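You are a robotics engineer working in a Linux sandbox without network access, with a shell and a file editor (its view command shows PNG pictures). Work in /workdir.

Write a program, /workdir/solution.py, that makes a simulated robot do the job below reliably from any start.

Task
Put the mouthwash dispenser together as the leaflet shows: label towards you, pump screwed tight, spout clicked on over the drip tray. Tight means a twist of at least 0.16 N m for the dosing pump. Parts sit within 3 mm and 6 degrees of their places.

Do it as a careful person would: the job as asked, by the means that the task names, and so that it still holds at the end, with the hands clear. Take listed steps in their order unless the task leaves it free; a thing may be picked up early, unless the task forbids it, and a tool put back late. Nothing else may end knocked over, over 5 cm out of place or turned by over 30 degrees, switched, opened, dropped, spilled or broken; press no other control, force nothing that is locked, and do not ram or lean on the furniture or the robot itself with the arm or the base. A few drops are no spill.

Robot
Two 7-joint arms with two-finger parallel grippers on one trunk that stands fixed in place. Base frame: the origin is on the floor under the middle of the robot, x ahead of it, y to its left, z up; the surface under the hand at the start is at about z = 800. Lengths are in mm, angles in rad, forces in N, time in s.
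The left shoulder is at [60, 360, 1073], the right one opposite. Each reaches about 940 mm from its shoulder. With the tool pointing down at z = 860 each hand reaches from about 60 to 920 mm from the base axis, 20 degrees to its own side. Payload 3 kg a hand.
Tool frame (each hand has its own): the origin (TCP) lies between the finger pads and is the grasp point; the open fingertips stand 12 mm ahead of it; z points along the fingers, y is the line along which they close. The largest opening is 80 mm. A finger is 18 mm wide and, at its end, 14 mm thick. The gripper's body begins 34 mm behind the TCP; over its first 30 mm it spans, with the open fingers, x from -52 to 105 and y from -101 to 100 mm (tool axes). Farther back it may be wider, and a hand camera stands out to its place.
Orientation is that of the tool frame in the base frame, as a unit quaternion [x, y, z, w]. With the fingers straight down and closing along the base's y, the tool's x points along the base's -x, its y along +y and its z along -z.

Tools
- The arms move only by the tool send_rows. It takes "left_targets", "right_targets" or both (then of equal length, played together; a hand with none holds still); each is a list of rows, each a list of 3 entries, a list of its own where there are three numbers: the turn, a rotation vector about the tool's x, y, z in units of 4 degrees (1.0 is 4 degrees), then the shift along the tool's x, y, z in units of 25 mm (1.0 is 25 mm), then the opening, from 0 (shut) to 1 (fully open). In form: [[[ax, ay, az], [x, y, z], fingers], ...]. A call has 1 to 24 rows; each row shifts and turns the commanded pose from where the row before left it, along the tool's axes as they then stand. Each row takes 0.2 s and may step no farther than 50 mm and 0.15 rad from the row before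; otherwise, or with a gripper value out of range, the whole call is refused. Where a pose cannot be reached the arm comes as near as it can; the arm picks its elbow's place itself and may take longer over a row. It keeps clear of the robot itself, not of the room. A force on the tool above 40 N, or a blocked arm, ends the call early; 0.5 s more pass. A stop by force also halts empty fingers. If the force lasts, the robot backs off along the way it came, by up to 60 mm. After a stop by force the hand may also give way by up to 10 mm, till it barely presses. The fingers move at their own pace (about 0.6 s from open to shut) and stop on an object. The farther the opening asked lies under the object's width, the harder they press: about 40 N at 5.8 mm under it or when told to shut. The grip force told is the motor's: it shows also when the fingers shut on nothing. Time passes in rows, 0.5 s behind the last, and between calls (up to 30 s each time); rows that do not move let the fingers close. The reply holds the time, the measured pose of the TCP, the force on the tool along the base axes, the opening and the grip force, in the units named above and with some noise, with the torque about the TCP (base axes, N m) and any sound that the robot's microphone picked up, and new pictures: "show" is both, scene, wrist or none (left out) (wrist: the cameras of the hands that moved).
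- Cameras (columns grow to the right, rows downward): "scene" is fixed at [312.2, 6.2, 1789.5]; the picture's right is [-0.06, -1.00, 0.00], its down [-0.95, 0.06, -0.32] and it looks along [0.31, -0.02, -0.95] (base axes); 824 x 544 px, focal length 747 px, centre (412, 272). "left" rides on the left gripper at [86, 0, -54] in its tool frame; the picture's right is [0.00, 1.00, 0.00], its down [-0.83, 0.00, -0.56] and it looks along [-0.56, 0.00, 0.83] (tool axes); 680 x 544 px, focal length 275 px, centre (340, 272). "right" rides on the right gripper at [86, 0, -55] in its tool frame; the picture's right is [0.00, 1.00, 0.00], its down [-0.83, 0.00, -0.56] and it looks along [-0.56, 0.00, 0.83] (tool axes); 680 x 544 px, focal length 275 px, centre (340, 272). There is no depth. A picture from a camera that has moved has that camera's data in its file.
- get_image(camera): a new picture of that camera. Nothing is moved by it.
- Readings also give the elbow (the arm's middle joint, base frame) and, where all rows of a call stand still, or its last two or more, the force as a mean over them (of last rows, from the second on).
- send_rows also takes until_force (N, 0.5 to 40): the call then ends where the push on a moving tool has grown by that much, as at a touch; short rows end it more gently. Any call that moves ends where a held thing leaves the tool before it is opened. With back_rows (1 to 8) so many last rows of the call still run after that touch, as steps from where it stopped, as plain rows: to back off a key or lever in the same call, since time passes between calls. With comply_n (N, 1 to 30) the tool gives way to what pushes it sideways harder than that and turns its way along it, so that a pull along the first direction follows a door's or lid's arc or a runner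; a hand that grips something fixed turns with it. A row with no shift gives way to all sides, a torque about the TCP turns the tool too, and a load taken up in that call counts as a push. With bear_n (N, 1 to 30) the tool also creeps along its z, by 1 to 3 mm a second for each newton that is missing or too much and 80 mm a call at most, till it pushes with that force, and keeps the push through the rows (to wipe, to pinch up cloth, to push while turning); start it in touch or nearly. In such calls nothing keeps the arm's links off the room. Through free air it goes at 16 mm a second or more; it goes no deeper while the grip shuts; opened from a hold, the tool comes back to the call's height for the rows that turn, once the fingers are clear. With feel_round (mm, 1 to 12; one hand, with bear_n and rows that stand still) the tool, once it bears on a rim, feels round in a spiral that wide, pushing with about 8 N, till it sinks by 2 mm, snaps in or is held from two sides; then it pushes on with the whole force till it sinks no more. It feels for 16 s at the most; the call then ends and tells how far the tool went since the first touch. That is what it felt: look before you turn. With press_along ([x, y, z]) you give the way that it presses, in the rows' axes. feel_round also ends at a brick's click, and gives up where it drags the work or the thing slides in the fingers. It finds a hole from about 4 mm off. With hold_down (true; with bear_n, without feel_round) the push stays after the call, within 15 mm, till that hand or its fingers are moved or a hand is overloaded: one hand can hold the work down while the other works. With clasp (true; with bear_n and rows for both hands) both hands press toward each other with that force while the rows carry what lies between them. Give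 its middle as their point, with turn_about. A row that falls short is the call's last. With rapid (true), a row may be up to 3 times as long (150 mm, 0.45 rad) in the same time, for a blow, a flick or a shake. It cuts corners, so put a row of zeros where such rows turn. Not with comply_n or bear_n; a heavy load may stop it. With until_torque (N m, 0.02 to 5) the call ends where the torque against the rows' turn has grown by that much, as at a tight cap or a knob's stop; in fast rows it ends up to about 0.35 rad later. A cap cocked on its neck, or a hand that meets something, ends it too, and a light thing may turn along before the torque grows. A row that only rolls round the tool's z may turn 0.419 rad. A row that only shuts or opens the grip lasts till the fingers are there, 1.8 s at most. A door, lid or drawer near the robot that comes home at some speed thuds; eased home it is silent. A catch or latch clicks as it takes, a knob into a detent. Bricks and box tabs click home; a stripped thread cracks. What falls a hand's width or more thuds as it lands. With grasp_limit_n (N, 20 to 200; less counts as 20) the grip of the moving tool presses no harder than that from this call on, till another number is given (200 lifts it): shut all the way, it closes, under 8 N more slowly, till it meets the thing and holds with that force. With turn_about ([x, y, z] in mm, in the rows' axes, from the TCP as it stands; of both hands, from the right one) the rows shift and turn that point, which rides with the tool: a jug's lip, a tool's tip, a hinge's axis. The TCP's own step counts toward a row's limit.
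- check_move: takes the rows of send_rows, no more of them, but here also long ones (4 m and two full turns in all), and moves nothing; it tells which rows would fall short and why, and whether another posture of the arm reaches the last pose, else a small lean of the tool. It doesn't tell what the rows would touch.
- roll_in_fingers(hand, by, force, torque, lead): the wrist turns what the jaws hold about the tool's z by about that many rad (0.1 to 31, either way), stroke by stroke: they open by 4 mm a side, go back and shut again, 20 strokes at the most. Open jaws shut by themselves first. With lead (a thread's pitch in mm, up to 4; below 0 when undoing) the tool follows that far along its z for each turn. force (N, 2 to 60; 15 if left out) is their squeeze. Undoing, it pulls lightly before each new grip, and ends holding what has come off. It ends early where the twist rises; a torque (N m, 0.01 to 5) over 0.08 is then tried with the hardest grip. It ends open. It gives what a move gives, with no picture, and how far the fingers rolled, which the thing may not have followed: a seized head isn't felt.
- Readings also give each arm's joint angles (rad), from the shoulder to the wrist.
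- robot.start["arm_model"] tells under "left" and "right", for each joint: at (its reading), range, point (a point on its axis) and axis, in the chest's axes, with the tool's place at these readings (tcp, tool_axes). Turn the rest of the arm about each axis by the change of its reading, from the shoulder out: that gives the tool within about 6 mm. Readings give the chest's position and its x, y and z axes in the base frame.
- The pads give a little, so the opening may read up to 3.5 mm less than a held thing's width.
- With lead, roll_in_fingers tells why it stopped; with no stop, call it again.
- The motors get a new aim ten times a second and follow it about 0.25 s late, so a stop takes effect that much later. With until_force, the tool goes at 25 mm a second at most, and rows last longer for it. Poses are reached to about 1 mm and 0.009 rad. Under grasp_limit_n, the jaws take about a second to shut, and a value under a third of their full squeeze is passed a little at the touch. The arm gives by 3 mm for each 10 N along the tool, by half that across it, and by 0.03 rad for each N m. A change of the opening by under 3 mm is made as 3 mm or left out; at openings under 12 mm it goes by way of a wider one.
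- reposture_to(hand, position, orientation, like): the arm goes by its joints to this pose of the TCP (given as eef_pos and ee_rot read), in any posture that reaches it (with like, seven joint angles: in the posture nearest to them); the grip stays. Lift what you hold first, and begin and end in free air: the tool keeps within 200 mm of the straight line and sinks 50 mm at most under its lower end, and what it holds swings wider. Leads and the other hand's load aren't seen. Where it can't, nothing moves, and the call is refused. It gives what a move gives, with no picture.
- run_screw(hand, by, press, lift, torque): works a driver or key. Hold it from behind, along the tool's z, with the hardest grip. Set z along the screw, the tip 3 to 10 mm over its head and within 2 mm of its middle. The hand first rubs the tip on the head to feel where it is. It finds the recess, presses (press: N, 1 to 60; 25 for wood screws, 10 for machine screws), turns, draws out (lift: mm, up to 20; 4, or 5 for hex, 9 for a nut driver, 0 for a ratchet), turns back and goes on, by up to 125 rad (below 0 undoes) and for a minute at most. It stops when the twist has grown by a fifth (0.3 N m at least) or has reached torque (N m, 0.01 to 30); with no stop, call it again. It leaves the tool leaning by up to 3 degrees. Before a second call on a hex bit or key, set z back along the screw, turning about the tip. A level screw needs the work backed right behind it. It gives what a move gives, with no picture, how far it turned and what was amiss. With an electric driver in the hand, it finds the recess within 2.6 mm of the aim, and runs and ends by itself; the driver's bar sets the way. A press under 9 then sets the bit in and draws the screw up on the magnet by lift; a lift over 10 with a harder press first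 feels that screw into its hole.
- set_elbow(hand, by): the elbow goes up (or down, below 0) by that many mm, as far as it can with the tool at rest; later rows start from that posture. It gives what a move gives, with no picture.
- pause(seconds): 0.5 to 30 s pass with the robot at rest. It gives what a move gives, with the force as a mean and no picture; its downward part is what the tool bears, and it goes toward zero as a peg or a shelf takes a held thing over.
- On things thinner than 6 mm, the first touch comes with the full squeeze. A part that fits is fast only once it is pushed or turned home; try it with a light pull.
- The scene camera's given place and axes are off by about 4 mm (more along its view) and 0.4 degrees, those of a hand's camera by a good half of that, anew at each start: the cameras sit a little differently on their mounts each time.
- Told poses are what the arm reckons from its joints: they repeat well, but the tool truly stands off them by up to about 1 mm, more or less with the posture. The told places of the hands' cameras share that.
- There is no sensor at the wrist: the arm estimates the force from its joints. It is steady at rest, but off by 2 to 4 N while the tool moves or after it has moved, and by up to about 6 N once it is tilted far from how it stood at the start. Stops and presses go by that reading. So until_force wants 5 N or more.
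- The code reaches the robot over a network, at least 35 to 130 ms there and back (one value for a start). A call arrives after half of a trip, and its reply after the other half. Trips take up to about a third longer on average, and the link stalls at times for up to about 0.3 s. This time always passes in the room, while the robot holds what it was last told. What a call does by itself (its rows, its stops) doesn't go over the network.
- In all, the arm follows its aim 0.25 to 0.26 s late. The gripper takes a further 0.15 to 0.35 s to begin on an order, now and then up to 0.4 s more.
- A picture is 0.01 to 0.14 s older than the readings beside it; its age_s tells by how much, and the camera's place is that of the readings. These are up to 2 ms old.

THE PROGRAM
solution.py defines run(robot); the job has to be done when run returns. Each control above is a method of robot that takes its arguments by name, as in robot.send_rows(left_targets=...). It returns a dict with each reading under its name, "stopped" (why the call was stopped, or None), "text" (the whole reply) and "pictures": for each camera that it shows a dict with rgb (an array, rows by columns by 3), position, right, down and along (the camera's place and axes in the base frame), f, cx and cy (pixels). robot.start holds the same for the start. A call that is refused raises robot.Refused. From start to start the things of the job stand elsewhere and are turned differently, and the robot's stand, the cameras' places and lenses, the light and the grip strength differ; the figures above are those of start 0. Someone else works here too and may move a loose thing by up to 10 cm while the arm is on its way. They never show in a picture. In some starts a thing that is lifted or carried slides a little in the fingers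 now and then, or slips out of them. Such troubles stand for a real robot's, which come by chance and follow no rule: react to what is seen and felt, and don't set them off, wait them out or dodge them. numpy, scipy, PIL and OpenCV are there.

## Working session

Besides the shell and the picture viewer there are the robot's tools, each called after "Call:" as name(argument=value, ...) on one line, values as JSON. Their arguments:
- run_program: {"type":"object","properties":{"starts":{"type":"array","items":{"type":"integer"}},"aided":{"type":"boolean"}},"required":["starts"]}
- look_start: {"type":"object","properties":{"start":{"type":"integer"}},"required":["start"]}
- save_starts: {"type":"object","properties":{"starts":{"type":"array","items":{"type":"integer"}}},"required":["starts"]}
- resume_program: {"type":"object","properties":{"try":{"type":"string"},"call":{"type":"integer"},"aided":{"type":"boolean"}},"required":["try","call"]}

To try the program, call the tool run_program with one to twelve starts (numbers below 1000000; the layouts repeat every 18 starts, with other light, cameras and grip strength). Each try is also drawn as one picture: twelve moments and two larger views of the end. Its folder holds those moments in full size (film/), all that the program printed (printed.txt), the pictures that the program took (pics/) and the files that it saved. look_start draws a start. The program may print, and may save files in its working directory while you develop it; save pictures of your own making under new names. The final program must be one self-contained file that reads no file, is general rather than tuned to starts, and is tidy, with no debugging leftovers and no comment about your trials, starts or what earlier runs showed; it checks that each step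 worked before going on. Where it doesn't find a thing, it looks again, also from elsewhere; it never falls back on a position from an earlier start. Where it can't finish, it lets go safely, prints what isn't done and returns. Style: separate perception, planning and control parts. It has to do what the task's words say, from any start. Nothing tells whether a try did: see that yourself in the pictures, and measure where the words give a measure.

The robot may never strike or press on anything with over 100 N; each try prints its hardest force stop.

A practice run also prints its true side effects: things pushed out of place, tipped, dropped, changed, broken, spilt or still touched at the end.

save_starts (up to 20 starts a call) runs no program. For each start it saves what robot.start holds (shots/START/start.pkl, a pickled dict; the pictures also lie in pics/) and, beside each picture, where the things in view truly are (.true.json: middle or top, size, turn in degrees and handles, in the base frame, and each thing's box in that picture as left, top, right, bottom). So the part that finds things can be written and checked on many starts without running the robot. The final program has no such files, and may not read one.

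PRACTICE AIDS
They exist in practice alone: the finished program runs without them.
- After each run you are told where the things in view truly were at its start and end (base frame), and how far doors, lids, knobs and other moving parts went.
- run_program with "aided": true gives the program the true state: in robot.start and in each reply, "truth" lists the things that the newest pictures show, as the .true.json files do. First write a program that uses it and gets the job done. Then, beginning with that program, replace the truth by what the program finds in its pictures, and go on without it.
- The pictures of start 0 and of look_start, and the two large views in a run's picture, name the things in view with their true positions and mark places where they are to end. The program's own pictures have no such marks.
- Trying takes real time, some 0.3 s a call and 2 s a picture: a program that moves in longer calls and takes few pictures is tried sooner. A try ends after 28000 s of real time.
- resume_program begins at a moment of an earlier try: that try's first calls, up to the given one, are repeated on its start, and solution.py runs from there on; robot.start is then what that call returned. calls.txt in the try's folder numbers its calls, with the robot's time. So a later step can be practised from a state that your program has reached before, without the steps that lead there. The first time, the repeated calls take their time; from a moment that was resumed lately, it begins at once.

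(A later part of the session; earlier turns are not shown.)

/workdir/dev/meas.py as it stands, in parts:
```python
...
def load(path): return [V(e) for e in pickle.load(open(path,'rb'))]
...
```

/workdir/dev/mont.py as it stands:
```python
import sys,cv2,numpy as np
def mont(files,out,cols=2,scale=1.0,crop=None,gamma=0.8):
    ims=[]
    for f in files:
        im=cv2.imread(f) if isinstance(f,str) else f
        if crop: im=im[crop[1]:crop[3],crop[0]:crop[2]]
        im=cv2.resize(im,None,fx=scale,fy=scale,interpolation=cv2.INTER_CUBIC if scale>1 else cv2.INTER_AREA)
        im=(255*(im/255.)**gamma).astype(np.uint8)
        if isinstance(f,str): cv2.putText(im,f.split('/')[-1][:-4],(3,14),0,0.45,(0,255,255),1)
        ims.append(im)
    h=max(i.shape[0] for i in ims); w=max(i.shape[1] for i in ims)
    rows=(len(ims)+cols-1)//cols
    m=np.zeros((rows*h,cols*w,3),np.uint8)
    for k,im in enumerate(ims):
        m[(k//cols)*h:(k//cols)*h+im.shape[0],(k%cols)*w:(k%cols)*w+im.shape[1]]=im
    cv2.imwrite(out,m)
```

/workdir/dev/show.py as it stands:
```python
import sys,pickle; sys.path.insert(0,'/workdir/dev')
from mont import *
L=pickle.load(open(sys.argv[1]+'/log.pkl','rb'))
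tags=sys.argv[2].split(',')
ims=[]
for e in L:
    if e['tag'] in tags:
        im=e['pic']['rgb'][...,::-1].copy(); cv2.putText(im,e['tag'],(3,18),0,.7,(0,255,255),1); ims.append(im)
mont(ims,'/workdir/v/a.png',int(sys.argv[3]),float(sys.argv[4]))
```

View /workdir/v/a.png

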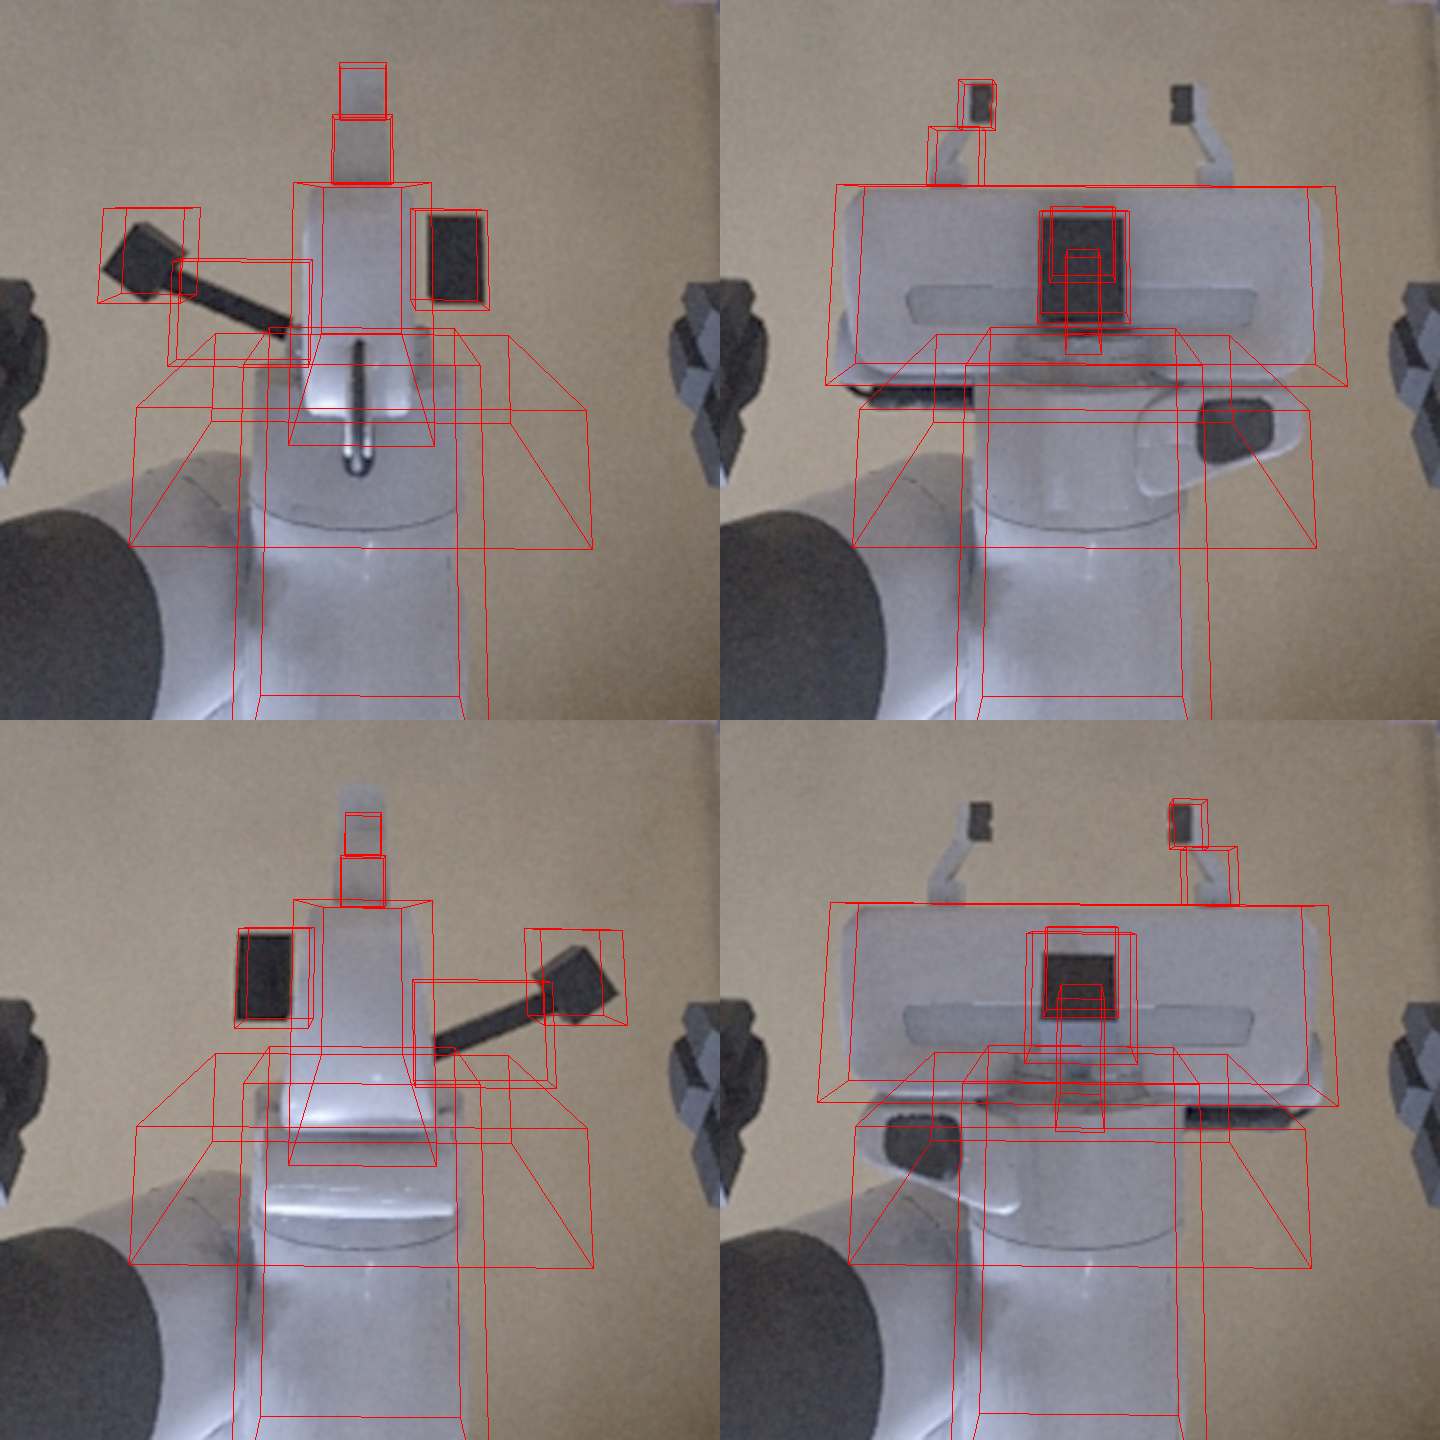

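```bash
cd /workdir && cat dev/m_stand.py | head -60; cat dev/m_parts3.py; grep -n "def " dev/m_parts.py dev/m_parts2.py
```

```text
from meas import *
Vs=load('runs/003_start5/log.pkl')
def socket(cy,out,top_in,inn,z0,z1,ch):
    return np.array([ring(h,h,z,centre=(0,cy)) for h,z in ((out,z0-.01),(out,z1),(top_in,z1),(inn,z1-ch),(inn,z0+.01))])
def stand(hb,by,bo,bt,bi,bz,bc,ty,to,tt,ti,tz,tc,fr):
    base=np.array([ring(42-fr*(1-np.cos(a)),78-fr*(1-np.cos(a)),z+fr*np.sin(a),fr*np.cos(a)+.01,steps=3) for z,aa in ((fr,(-1.57,-1.05,-.52,0)),(hb-fr,(0,.52,1.05,1.57))) for a in aa])
    return Shape([base,socket(by,bo,bt,bi,hb,bz,bc),socket(ty,to,tt,ti,hb,tz,tc)])
d=dict(hb=12,by=36,bo=31,bt=29,bi=27,bz=42,bc=3,ty=-36,to=33,tt=31,ti=29,tz=17,tc=3,fr=3)
mk=cached(stand,list(d))
x=dict(d); sig={}
six('s',(650,-60,809,0,0,0),(3,3,.01,0,0,.01),x,sig)
six('right',[0]*6,(3,3,3,.006,.006,.006),x,sig)
fn=lambda x,v:(mk(x),inverse(v.T(vec(x,v.cam)))@P6(x,'s'))
use=[v for v in Vs if v.cam=='right' and v.tag in('stand','pump')]
x=fit([(v,fn) for v in use],x,sig)
sig.update({k:2 for k in d if k!='fr'})
x=fit([(v,fn) for v in use],x,sig,(3,2,2,1.5,1.5,1,1,1))
pickle.dump(x,open('dev/x_stand.pkl','wb'))
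mont([draw(v,[fn(x,v)],800) for v in use[:3]+use[-1:]],'v/a.png',2,gamma=1)
from meas import *
import json
Vs=load('runs/003_start5/log.pkl')
x=pickle.load(open('dev/x_cal5b.pkl','rb'))
def pillow(hx,hy,z0,z1,fr,c=(0,0)):
    return np.array([ring(hx-fr*(1-np.cos(a)),hy-fr*(1-np.cos(a)),z+fr*np.sin(a),fr*np.cos(a)+.01,centre=c,steps=3) for z,aa in ((z0+fr,(-1.57,-1.05,-.52,0)),(z1-fr,(0,.52,1.05,1.57))) for a in aa])
def socket(cy,out,top_in,inn,z0,z1,ch):
    return np.array([ring(h,h,z,centre=(0,cy)) for h,z in ((out,z0-.01),(out,z1),(top_in,z1),(inn,z1-ch),(inn,z0+.01))])
ST=Shape([pillow(42,78,0,14,3.5),socket(36,30.8,28.7,26.7,14,42,2),socket(-36,32.8,30.7,28.7,14,20,2)])
def truth(s):
    t={}
    for c in ('scene','left','right'):
        for th in json.load(open(f'shots/{s}/pics/000_{c}.true.json'))['things']: t[th['name']]=th
    return t
def scene(s):
    v=V(dict(pic=pickle.load(open(f'shots/{s}/start.pkl','rb'))['pictures']['scene'],cam='scene',tag=str(s))); v.key=f'c{s}'; return v
for v in Vs: v.key=v.cam
cam=lambda x,v: inverse(v.T(vec(x,v.key)))
SS=(5,12,7,2,15,16,9,0,6)
SV={s:scene(s) for s in SS}; TT={s:truth(s) for s in SS}
def board(tx,ty,tr,ti,th,px,py,pr,ph,qr,qh,rx,ry,rd,rl,rw,rh):
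    return Shape([pillow(135,290,0,9,1.5),lathe([(tr,9),(tr,th),(ti,th),(ti,20)],(tx,ty)),lathe([(pr,9),(pr,ph),(qr,ph),(qr,qh)],(px,py))]+[block((rx-rl,ry+s*rd-rw,9),(rx+rl,ry+s*rd+rw,rh)) for s in(1,-1)])
d=dict(tx=50,ty=-230,tr=13,ti=9,th=115,px=80,py=-60,pr=9,ph=14,qr=4,qh=23,rx=-70,ry=-170,rd=15,rl=28,rw=3,rh=17); mb=cached(board,list(d)); x.update(d)
def B(s): c=TT[s]['grey work board']['centre']; return pose((c[0],c[1],800))
sg={}; items=[]
for s in SS:
    six(f'c{s}',[0]*6,(4,4,5,.007,.007,.007),x,sg)
    items.append((SV[s],lambda x,v,s=s:(ST,cam(x,v)@B(s)@pose((-40,0,9)))))
    items.append((SV[s],lambda x,v,s=s:(PL,cam(x,v)@B(s))))
PL=Shape([pillow(135,290,0,9,1.5)],pitch=5)
x=fit(items[::2],x,sg,(10,8,6,4,3,2,1.5,1,1))
items=items[::2]+[(SV[s],lambda x,v,s=s:(mb(x),cam(x,v)@B(s))) for s in SS]+[(v,lambda x,v:(mb(x),cam(x,v)@B(5))) for v in Vs if v.tag in('stand','pump','spout')]
x=fit(items,x,sg,(3,2,1.5,1))
x=fit(items,x,{k:2 for k in d},(3,2,2,1.5,1,1))
pickle.dump(x,open('dev/x_cal5c.pkl','wb'))

ims=[draw(SV[s],[(mb(x),cam(x,SV[s])@B(s))],750) for s in (5,12)]
def spout(hr,h0,sr,aw,a0,a1,al,nx,nr,n0):
    arm=pillow((al-10)/2,aw,a0,a1,1.2,((al+10)/2,0))
    return Shape([lathe([(sr,0),(sr,h0),(hr,h0),(hr,20.5),(hr-1.5,22)]),arm,lathe([(nr,n0),(nr,a0+.1)],(nx,0),12)])
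d=dict(hr=15,h0=10,sr=7.5,aw=5,a0=13,a1=21,al=70,nx=65,nr=3,n0=7); ms=cached(spout,list(d)); x.update(d); sg={}; it=[]
def PS(x,n):
    a=vec(x,n); return pose(a[:3],turn(Z*a[5])@turn(Y*a[4])@turn(X*a[3]))@pose((-27.5,0,-11))
for s in (5,12,7,15,16,9):
    t=TT[s]['pump spout']; six(f'p{s}',(*t['centre'],0,t['tilt']*DEG*(-1 if s==5 else 1),t['yaw']*DEG),(1,1,.5,.02,.01,.01),x,sg)
    it.append((SV[s],lambda x,v,s=s:(ms(x),cam(x,v)@PS(x,f'p{s}'))))
it+=[(v,it[0][1]) for v in Vs if v.tag=='spout']
x=fit(it,x,sg,(3,2,1.5))
sg.update({k:1.5 for k in d})
x=fit(it,x,sg,(3,2,2,1.5,1.5,1,1))
mont(ims,'v/a.png',2,gamma=1)
mont([draw(v,[f(x,v)],500,6) for v,f in it[:9]],'v/b.png',3,gamma=1)
dev/m_parts.py:3:def socket(cy,out,top_in,inn,z0,z1,ch):
dev/m_parts.py:5:def pillow(hx,hy,z0,z1,fr,c=(0,0)):
dev/m_parts.py:20:def tray(o,i,h,fl,pw,ph,r):
dev/m_parts.py:31:def grate(gh,gt,ty,tw,tt,th,sp,sw,s0,s1):
dev/m_parts2.py:5:def pillow(hx,hy,z0,z1,fr,c=(0,0)):
dev/m_parts2.py:7:def bottle(bh,br,z1,z2,r2,rn,ri,zt):
dev/m_parts2.py:17:def pump(rt,zc0,zc1,rb,z0,rc,ri,z1,rs,z2,rp,z3):
dev/m_parts2.py:20:def PP(x):
```

```bash
cd /workdir && sed -n 18,42p dev/m_parts.py; sed -n 5,30p dev/m_parts2.py; python - <<'EOF'
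import pickle
for f in ('x_cal5','x_cal5b','x_cal5c'):
    x=pickle.load(open(f'/workdir/dev/{f}.pkl','rb'))
    print(f,{k:round(float(v),2) for k,v in x.items() if '_' not in k or k.startswith(('left','right'))})
EOF
python dev/show.py runs/005_start5 tray_pre,tray_held,tray_over,grate_pre,grate_held,grate_over,bottle_pre,bottle_held,bottle_over 3 0.75
```

```text
calsig={k:v for k,v in sig.items()}
# tray
def tray(o,i,h,fl,pw,ph,r):
    return Shape([np.array([ring(a,a,z,rr,steps=2) for a,z,rr in ((o-r,0,.1),(o,r,r),(o,h-r,r),(o-r*.3,h-r*.3,r*.7),(o-r,h,.1),(i+r,h,.1),(i+r*.3,h-r*.3,.05),(i,h-r,.01),(i,fl,.01))])]+[block((min(sx*i,sx*(i-pw)),min(sy*i,sy*(i-pw)),fl),(max(sx*i,sx*(i-pw)),max(sy*i,sy*(i-pw)),ph)) for sx in(1,-1) for sy in (1,-1)])
d=dict(o=28,i=25,h=22,fl=3,pw=6,ph=15,r=1); mk=cached(tray,list(d)); x.update(d); sg={}
six('t',(571,136,809,0,0,108*DEG),(3,3,.3,0,0,.03),x,sg)
ft=lambda x,v:(mk(x),cam(x,v)@P6(x,'t'))
U=[v for v in Vs if v.tag=='tray']
x=fit([(v,ft) for v in U],x,sg,(4,3,2,1.5,1))
sg.update({k:1.5 for k in ('o','i','fl','pw','ph')}); sg.update(calsig)
x=fit([(v,ft) for v in U]+[(v,fs) for v in use],x,sg,(3,2,2,1.5,1.5,1,1))
ims=[draw(v,[ft(x,v)],500) for v in U[:3]]
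# grate
def grate(gh,gt,ty,tw,tt,th,sp,sw,s0,s1):
    L=[]
    for k in range(-3,4):
        for s in (-1,1): L.append(((s0,k*sp+s*sw,gt),(s1,k*sp+s*sw,gt),Z))
        for s in (s0,s1): L.append(((s,k*sp-sw,gt),(s,k*sp+sw,gt),Z))
    return Shape([block((-gh,-gh,0),(gh,gh,gt)),block((ty-tt,-tw,gt),(ty+tt,tw,th))],L)
d=dict(gh=24.5,gt=2,ty=20,tw=13,tt=1.5,th=22,sp=5.6,sw=1.2,s0=-19,s1=16); mg=cached(grate,list(d)); x.update(d); sg={}
six('g',(681,79,809,0,0,155*DEG),(3,3,.3,0,0,.03),x,sg)
fg=lambda x,v:(mg(x),cam(x,v)@P6(x,'g'))
U=[v for v in Vs if v.tag in('grate','bottle')]+[v for v in Vs if v.tag=='tray'][-1:]+[v for v in Vs if v.tag=='stand'][:3]
x=fit([(v,fg) for v in U],x,sg,(1.5,1,1))
sg.update({k:1 for k in d if k!='th'})
def pillow(hx,hy,z0,z1,fr,c=(0,0)):
    return np.array([ring(hx-fr*(1-np.cos(a)),hy-fr*(1-np.cos(a)),z+fr*np.sin(a),fr*np.cos(a)+.01,centre=c,steps=3) for z,aa in ((z0+fr,(-1.57,-1.05,-.52,0)),(z1-fr,(0,.52,1.05,1.57))) for a in aa])
def bottle(bh,br,z1,z2,r2,rn,ri,zt):
    body=np.array([ring(bh-1.5,bh-1.5,0,br-1,steps=5),ring(bh,bh,2,br,steps=5),ring(bh,bh,z1,br,steps=5),ring(r2,r2,z2,r2-.3,steps=5)])
    return Shape([body,lathe([(rn,z2-3),(rn,zt),(ri,zt),(ri,z2+.1)])])
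d=dict(bh=26,br=5,z1=88,z2=100,r2=14,rn=14,ri=10,zt=113); mb=cached(bottle,list(d)); x.update(d); sg={}
six('b',(739,165,809,0,0,75*DEG),(1,1,0,0,0,.01),x,sg)
fb=lambda x,v:(mb(x),cam(x,v)@P6(x,'b'))
U=[v for v in Vs if v.tag=='bottle']+[Vs[0+[v.cam for v in Vs].index('right')]]+[v for v in Vs if v.tag=='' and v.cam=='left'][-1:]+[v for v in Vs if v.tag=='grate'][2:]
sg.update({k:2 for k in d if k not in('zt',)})
x=fit([(v,fb) for v in U],x,sg,(4,3,2,2,1.5,1.5,1,1,1))
ims=[draw(v,[fb(x,v)],500) for v in U[:6]]
def pump(rt,zc0,zc1,rb,z0,rc,ri,z1,rs,z2,rp,z3):
    return Shape([lathe([(rt,0),(rt,zc0),(rb,zc1),(rb,z1-3),(ri,z1-3),(ri,z0),(rc,z0),(rc,z1),(rs,z1),(rs,z2),(rp,z2),(rp,z3)])])
d=dict(rt=2.5,zc0=48,zc1=60,rb=8,z0=86,rc=17.5,ri=15,z1=104,rs=7,z2=113,rp=4,z3=124); mp=cached(pump,list(d)); x.update(d); sg={}
def PP(x):
    a=vec(x,'p'); return pose(a[:3],turn(Z*a[5])@turn(Y*a[4]))@pose((0,0,-62))
six('p',(671,-174,822,0,80*DEG,-3*DEG),(1,1,1,0,.01,.03),x,sg)
fp=lambda x,v:(mp(x),cam(x,v)@PP(x))
U=[v for v in Vs if v.tag in('pump','stand')]
x=fit([(v,fp) for v in U],x,sg,(4,3,2))
sg.update({k:2 for k in d if k not in('z3',)})
x=fit([(v,fp) for v in U],x,sg,(5,4,3,3,2,2,1.5,1.5,1,1,1))
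ims+=[draw(v,[fp(x,v)],500) for v in (U[0],U[5],U[7])]
mont(ims,'v/a.png',3,gamma=1)
pickle.dump(x,open('dev/x_cal5b.pkl','wb'))
x_cal5 {'right_x': -1.11, 'right_y': 1.23, 'right_z': -0.54, 'right_rx': -0.0, 'right_ry': -0.0, 'right_rz': 0.0, 'left_x': 1.15, 'left_y': -0.31, 'left_z': 0.47, 'left_rx': 0.0, 'left_ry': 0.0, 'left_rz': -0.01, 'o': 27.71, 'i': 24.57, 'h': 22.0, 'fl': 4.57, 'pw': 6.6, 'ph': 15.03, 'r': 1.0, 'gh': 24.5, 'gt': 2.66, 'ty': 20.79, 'tw': 11.93, 'tt': 1.24, 'th': 22.0, 'sp': 6.0, 'sw': 1.08, 's0': -17.76, 's1': 15.75}
x_cal5b {'right_x': -1.11, 'right_y': 1.23, 'right_z': -0.54, 'right_rx': -0.0, 'right_ry': -0.0, 'right_rz': 0.0, 'left_x': 1.15, 'left_y': -0.31, 'left_z': 0.47, 'left_rx': 0.0, 'left_ry': 0.0, 'left_rz': -0.01, 'o': 27.71, 'i': 24.57, 'h': 22.0, 'fl': 4.57, 'pw': 6.6, 'ph': 15.03, 'r': 1.0, 'gh': 24.5, 'gt': 2.66, 'ty': 20.79, 'tw': 11.93, 'tt': 1.24, 'th': 22.0, 'sp': 6.0, 'sw': 1.08, 's0': -17.76, 's1': 15.75, 'bh': 25.73, 'br': 7.0, 'z1': 103.65, 'z2': 113.0, 'r2': 13.22, 'rn': 13.22, 'ri': 15.26, 'zt': 113.0, 'rt': 2.63, 'zc0': 52.17, 'zc1': 64.31, 'rb': 8.15, 'z0': 86.52, 'rc': 17.89, 'rs': 7.11, 'rp': 4.12, 'z3': 124.0}
x_cal5c {'right_x': -1.11, 'right_y': 1.23, 'right_z': -0.54, 'right_rx': -0.0, 'right_ry': -0.0, 'right_rz': 0.0, 'left_x': 1.15, 'left_y': -0.31, 'left_z': 0.47, 'left_rx': 0.0, 'left_ry': 0.0, 'left_rz': -0.01, 'o': 27.71, 'i': 24.57, 'h': 22.0, 'fl': 4.57, 'pw': 6.6, 'ph': 14.0, 'r': 1.0, 'gh': 24.5, 'gt': 2.66, 'ty': -228.82, 'tw': 11.93, 'tt': 1.24, 'th': 114.81, 'sp': 6.0, 'sw': 1.08, 's0': -17.76, 's1': 15.75, 'bh': 25.73, 'br': 7.0, 'z1': 103.65, 'z2': 113.0, 'r2': 13.22, 'rn': 13.22, 'ri': 15.26, 'zt': 113.0, 'rt': 2.63, 'zc0': 52.17, 'zc1': 64.31, 'rb': 8.15, 'z0': 86.52, 'rc': 17.89, 'rs': 7.11, 'rp':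 4.12, 'z3': 124.0, 'tx': 47.84, 'tr': 12.81, 'ti': 9.3, 'px': 79.63, 'py': -60.94, 'pr': 7.77, 'qr': 3.59, 'qh': 23.0, 'rx': -70.21, 'ry': -170.32, 'rd': 15.02, 'rl': 29.77, 'rw': 3.8, 'rh': 16.08}
```

View /workdir/v/a.png

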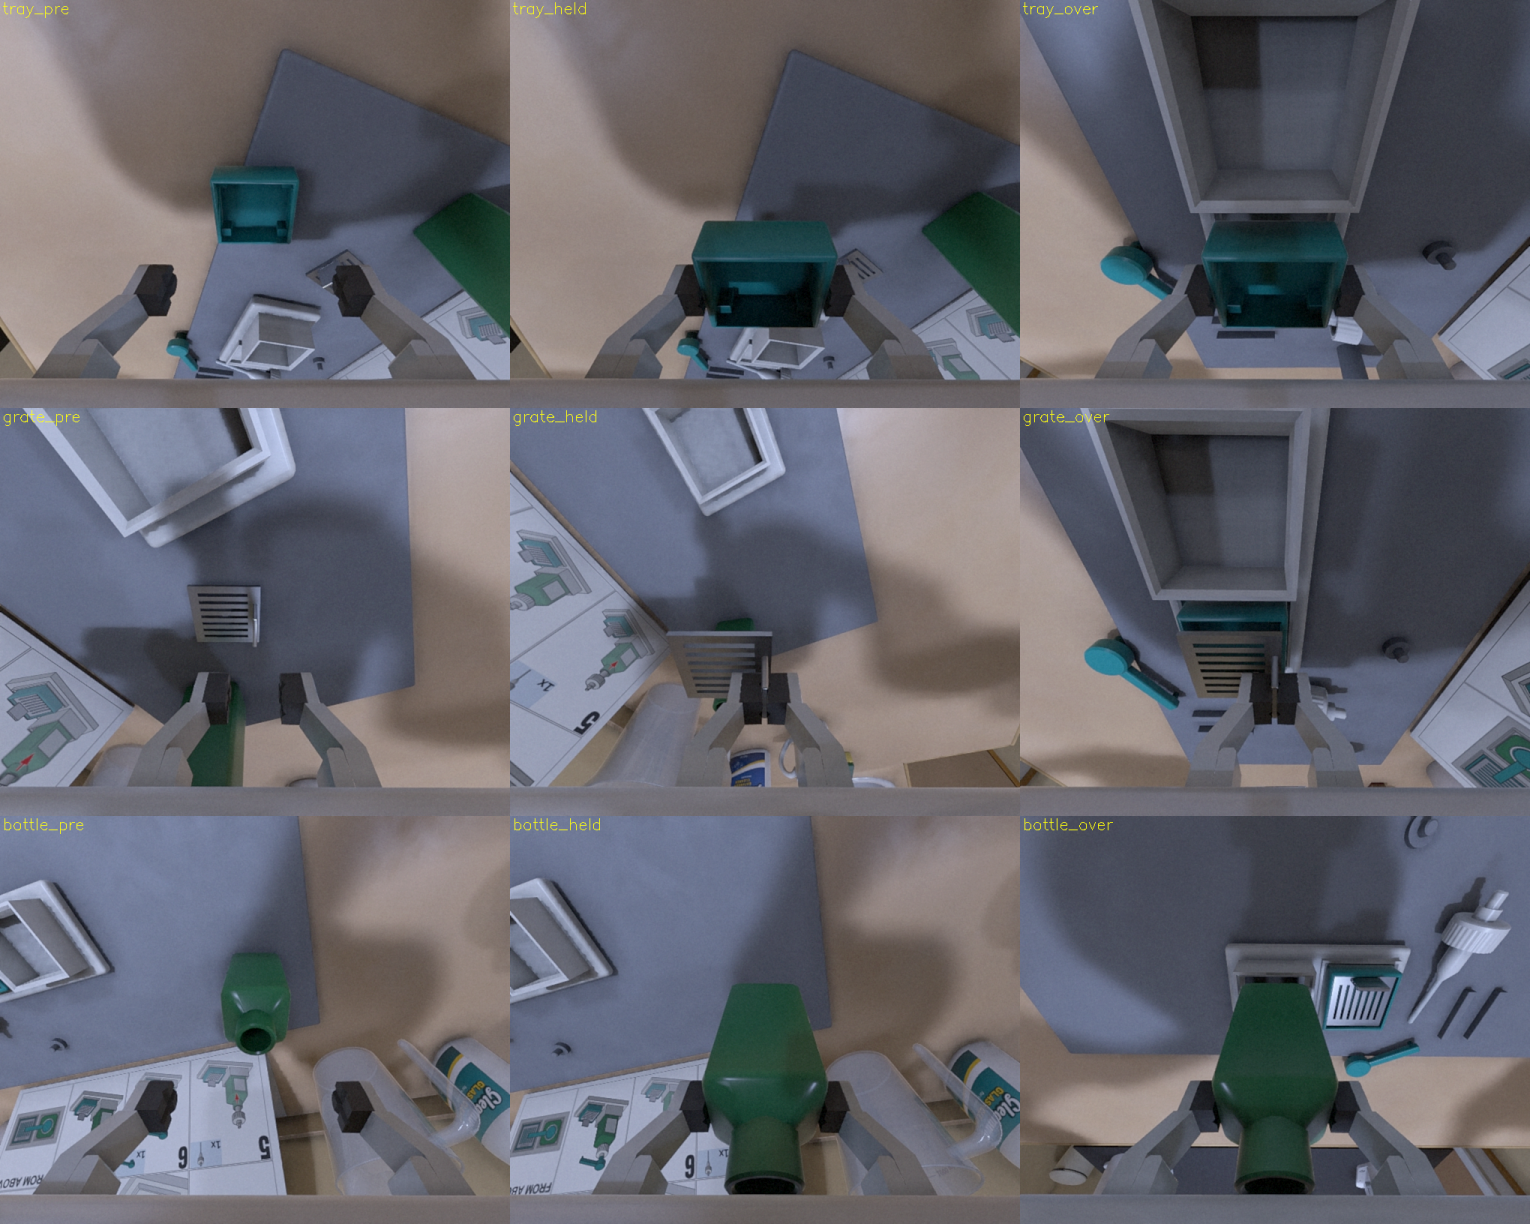

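```bash
cd /workdir && cat > dev/colours.py <<'EOF'
import pickle,numpy as np,cv2,json
from scipy.spatial.transform import Rotation
Lay=pickle.load(open('/workdir/dev/layouts.pkl','rb'))
for s in range(0,36,2):
    d=pickle.load(open(f'/workdir/shots/{s}/start.pkl','rb'))
    for c in ('left','right'):
        p=d['pictures'][c]; C=np.array([p['right'],p['down'],p['along']])
        R=Rotation.from_quat(d[c+'_ee_rot']).as_matrix()
        m=R.T@(np.array(p['position'])-d[c+'_eef_pos'])
        l=np.log(cv2.GaussianBlur(p['rgb'].astype(np.float32),(0,0),.7)+20)
        f=np.dstack([l.mean(2),l[...,0]-l[...,1],l[...,2]-l[...,1]])
        g=np.linalg.norm(f[:,2:]-f[:,:-2],axis=2)/2
        out=[]
        t=Lay[s%18]; B=np.array(t['grey work board']['centre'])
        for n,P in (('tray',t['drip tray']['centre']),('bot',np.array(t['square mouthwash bottle']['centre'])+(0,0,30)),('board',B+(-110,0,-48)),('table',B+(-160,0,-57))):
            q=C@(np.array(P)-p['position']); u,v=(q[:2]/q[2]*p['f']+(p['cx'],p['cy'])).astype(int)
            if 5<u<675 and 5<v<345: out.append(f"{n} {np.round(np.median(f[v-4:v+5,u-4:u+5].reshape(-1,3),0),2)}")
        print(s,c[0],np.round(m,1),round(p['f']),np.round(d[c+'_eef_pos']),'noise %.4f'%np.median(g),' '.join(out))
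print(p['right'],p['position'],p.keys())
EOF
python dev/colours.py
```

```text
0 l [ 85.9   0.7 -54. ] 275 [ 625.  255. 1100.] noise 0.0073 tray [ 4.3  -0.98  0.13] bot [ 3.99 -0.59 -0.24] board [4.84 0.01 0.19] table [ 5.13  0.18 -0.06]
0 r [ 84.6  -0.8 -54.9] 275 [ 563. -239. 1117.] noise 0.0050 tray [ 4.35 -1.1   0.18] board [ 4.91 -0.06  0.23] table [5.25 0.1  0.01]
2 l [ 86.2   0.5 -54. ] 275 [ 663.  213. 1130.] noise 0.0065 tray [ 3.9  -0.77  0.14] bot [ 4.25 -0.71 -0.21] board [ 4.68 -0.05  0.22] table [ 5.01  0.13 -0.03]
2 r [ 84.   -0.6 -54.7] 275 [ 468. -228. 1153.] noise 0.0080 tray [ 4.08 -0.87  0.2 ] board [ 4.81 -0.11  0.26] table [5.13 0.07 0.  ]
4 l [ 84.7  -0.2 -54.1] 275 [ 527.  150. 1102.] noise 0.0041 tray [ 4.31 -0.98  0.17] board [ 4.88 -0.06  0.23] table [ 5.16  0.13 -0.04]
4 r [ 87.1  -0.3 -55.2] 275 [ 580. -276. 1076.] noise 0.0087 board [ 4.56 -0.07  0.22] table [ 4.89  0.1  -0.01]
6 l [ 84.5   0.  -54.3] 275 [ 532.  110. 1141.] noise 0.0059 tray [ 4.52 -0.83  0.19] bot [ 4.07 -0.76 -0.22] board [ 4.55 -0.65  0.17] table [ 4.18 -1.01  0.17]
6 r [ 86.9  -0.3 -54.9] 275 [ 519. -327. 1067.] noise 0.0053 tray [ 4.28 -1.03  0.16] bot [ 4.44 -0.46 -0.08] board [ 4.25 -0.18  0.16] table [ 4.08 -0.47  0.  ]
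8 l [ 85.2  -0.8 -54.2] 275 [ 561.  233. 1142.] noise 0.0068 tray [ 4.52 -0.99  0.2 ] bot [ 4.42 -0.71 -0.2 ] board [ 4.92 -0.06  0.24] table [ 5.2   0.12 -0.03]
8 r [ 86.8   0.4 -54.8] 275 [ 494. -250. 1058.] noise 0.0038 tray [ 4.38 -1.16  0.22] board [ 4.9  -0.1   0.26] table [5.19 0.08 0.  ]
10 l [ 86.6  -0.2 -54. ] 275 [ 466.  256. 1151.] noise 0.0043 tray [ 4.13 -1.07  0.2 ] board [ 4.93 -0.08  0.25] table [ 5.13 -0.04  0.16]
10 r [ 84.5   0.8 -54.8] 275 [ 602. -220. 1061.] noise 0.0037 tray [ 4.23 -1.11  0.18] board [ 4.62 -0.07  0.22] table [ 4.71 -0.02  0.17]
12 l [ 84.8   0.1 -54.4] 275 [ 636.  161. 1056.] noise 0.0060 tray [ 4.41 -0.95  0.17] bot [ 4.08 -0.66 -0.22]
12 r [ 86.9  -0.9 -54.8] 275 [ 490. -283. 1146.] noise 0.0065 tray [ 4.27 -1.06  0.18] bot [ 4.12 -0.65 -0.19] board [ 4.71 -0.08  0.22] table [ 5.04  0.09 -0.01]
14 l [ 85.3  -0.9 -54.4] 275 [ 484.  185. 1135.] noise 0.0101 tray [ 4.16 -1.01  0.14] bot [ 3.94 -0.52 -0.29] board [4.75 0.02 0.18] table [ 5.03  0.2  -0.08]
14 r [ 86.8   0.9 -54.8] 275 [ 541. -215. 1078.] noise 0.0054 tray [ 4.19 -1.    0.2 ] board [ 4.74 -0.1   0.25] table [ 5.05  0.08 -0.  ]
16 l [ 86.5  -0.4 -54.3] 275 [ 664.  177. 1061.] noise 0.0045 tray [ 4.43 -0.92  0.16] bot [ 4.09 -0.66 -0.22] board [ 4.8  -0.06  0.21] table [ 5.09  0.12 -0.07]
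16 r [ 84.3   0.5 -54.9] 275 [ 436. -326. 1102.] noise 0.0050 tray [ 4.12 -1.12  0.21] board [ 4.73 -0.1   0.26] table [ 5.01  0.08 -0.01]
18 l [ 84.9  -0.4 -54.1] 275 [ 474.  218. 1100.] noise 0.0093 tray [ 4.18 -1.16  0.18] bot [ 4.05 -0.73 -0.23] board [ 4.76 -0.1   0.24] table [ 5.06  0.08 -0.02]
18 r [ 87.    0.7 -54.7] 275 [ 648. -182. 1126.] noise 0.0051 tray [ 4.45 -0.98  0.17] board [ 4.95 -0.09  0.22]
20 l [ 85.3  -0.8 -54.2] 275 [ 543.  179. 1056.] noise 0.0084 tray [ 4.2  -1.13  0.18] board [ 4.76 -0.1   0.23] table [ 5.04  0.08 -0.03]
20 r [ 86.5   0.6 -54.6] 275 [ 633. -256. 1055.] noise 0.0071 bot [ 4.06 -0.68 -0.21] board [ 4.78 -0.07  0.22] table [5.18 0.08 0.02]
22 l [ 86.5  -0.5 -54.2] 275 [ 642.  233. 1137.] noise 0.0044 tray [ 4.44 -0.8   0.18] bot [ 4.11 -0.73 -0.22] board [ 4.82 -0.08  0.22] table [ 5.11  0.09 -0.04]
22 r [ 84.4   1.  -54.9] 275 [ 628. -253. 1120.] noise 0.0044 bot [ 4.06 -0.7  -0.2 ] board [ 4.73 -0.1   0.22] table [ 5.03  0.08 -0.03]
24 l [ 85.9   0.9 -54. ] 275 [ 409.   32. 1094.] noise 0.0039 tray [ 4.95 -0.26  0.2 ] board [ 4.57 -0.29  0.19] table [ 4.67 -0.31  0.2 ]
24 r [ 84.3  -1.5 -54.9] 275 [ 547. -334. 1055.] noise 0.0101 board [ 4.19 -0.11  0.21] table [ 4.15 -0.55  0.07]
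26 l [ 84.4   0.  -54.1] 275 [ 620.  193. 1086.] noise 0.0098 tray [ 4.4  -0.87  0.17] bot [ 3.98 -0.75 -0.23] board [ 4.76 -0.05  0.21] table [ 5.01  0.13 -0.04]
26 r [ 87.1  -0.6 -55. ] 275 [ 549. -190. 1073.] noise 0.0060 tray [ 4.32 -1.05  0.21] board [ 4.74 -0.13  0.26] table [ 4.98  0.05 -0.01]
28 l [ 85.4  -0.7 -54.1] 275 [ 531.  330. 1114.] noise 0.0074 tray [ 4.15 -1.08  0.18] board [ 4.8  -0.07  0.21] table [ 4.75  0.07 -0.  ]
28 r [ 86.9   0.9 -54.8] 275 [ 484. -206. 1157.] noise 0.0063 tray [ 4.21 -1.09  0.18] board [ 4.74 -0.1   0.23] table [ 5.12 -0.1   0.21]
30 l [ 85.6  -1.  -53.9] 275 [ 586.  120. 1103.] noise 0.0100 tray [ 4.3  -0.98  0.15] bot [ 4.   -0.73 -0.24] board [ 4.7  -0.06  0.2 ]
30 r [ 86.6   1.8 -54.5] 275 [ 516. -411. 1061.] noise 0.0066 bot [ 4.21 -0.74 -0.25] board [ 4.71 -0.07  0.19] table [ 5.07  0.1  -0.01]
32 l [ 86.1   0.2 -54.3] 275 [ 600.  265. 1092.] noise 0.0063 tray [ 4.3  -1.09  0.18] bot [ 3.94 -0.59 -0.26] board [ 4.79 -0.05  0.23] table [ 5.04  0.13 -0.03]
32 r [ 84.3  -0.2 -55. ] 275 [ 601. -257. 1127.] noise 0.0068 tray [ 4.31 -1.07  0.16] board [ 4.82 -0.08  0.21] table [ 5.1   0.1  -0.05]
34 l [ 84.3   0.3 -54.4] 275 [ 532.  121. 1060.] noise 0.0053 tray [ 4.33 -1.09  0.16] board [ 4.83 -0.06  0.21] table [ 5.11  0.12 -0.05]
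34 r [ 87.1  -0.7 -54.9] 275 [ 609. -323. 1059.] noise 0.0062 board [ 4.86 -0.08  0.21] table [ 5.17  0.09 -0.05]
[-0.0021  1.     -0.0028] [ 522.3 -323.8 1113.5] dict_keys(['position', 'right', 'down', 'along', 'f', 'cx', 'cy', 'age_s', 'rgb'])
```

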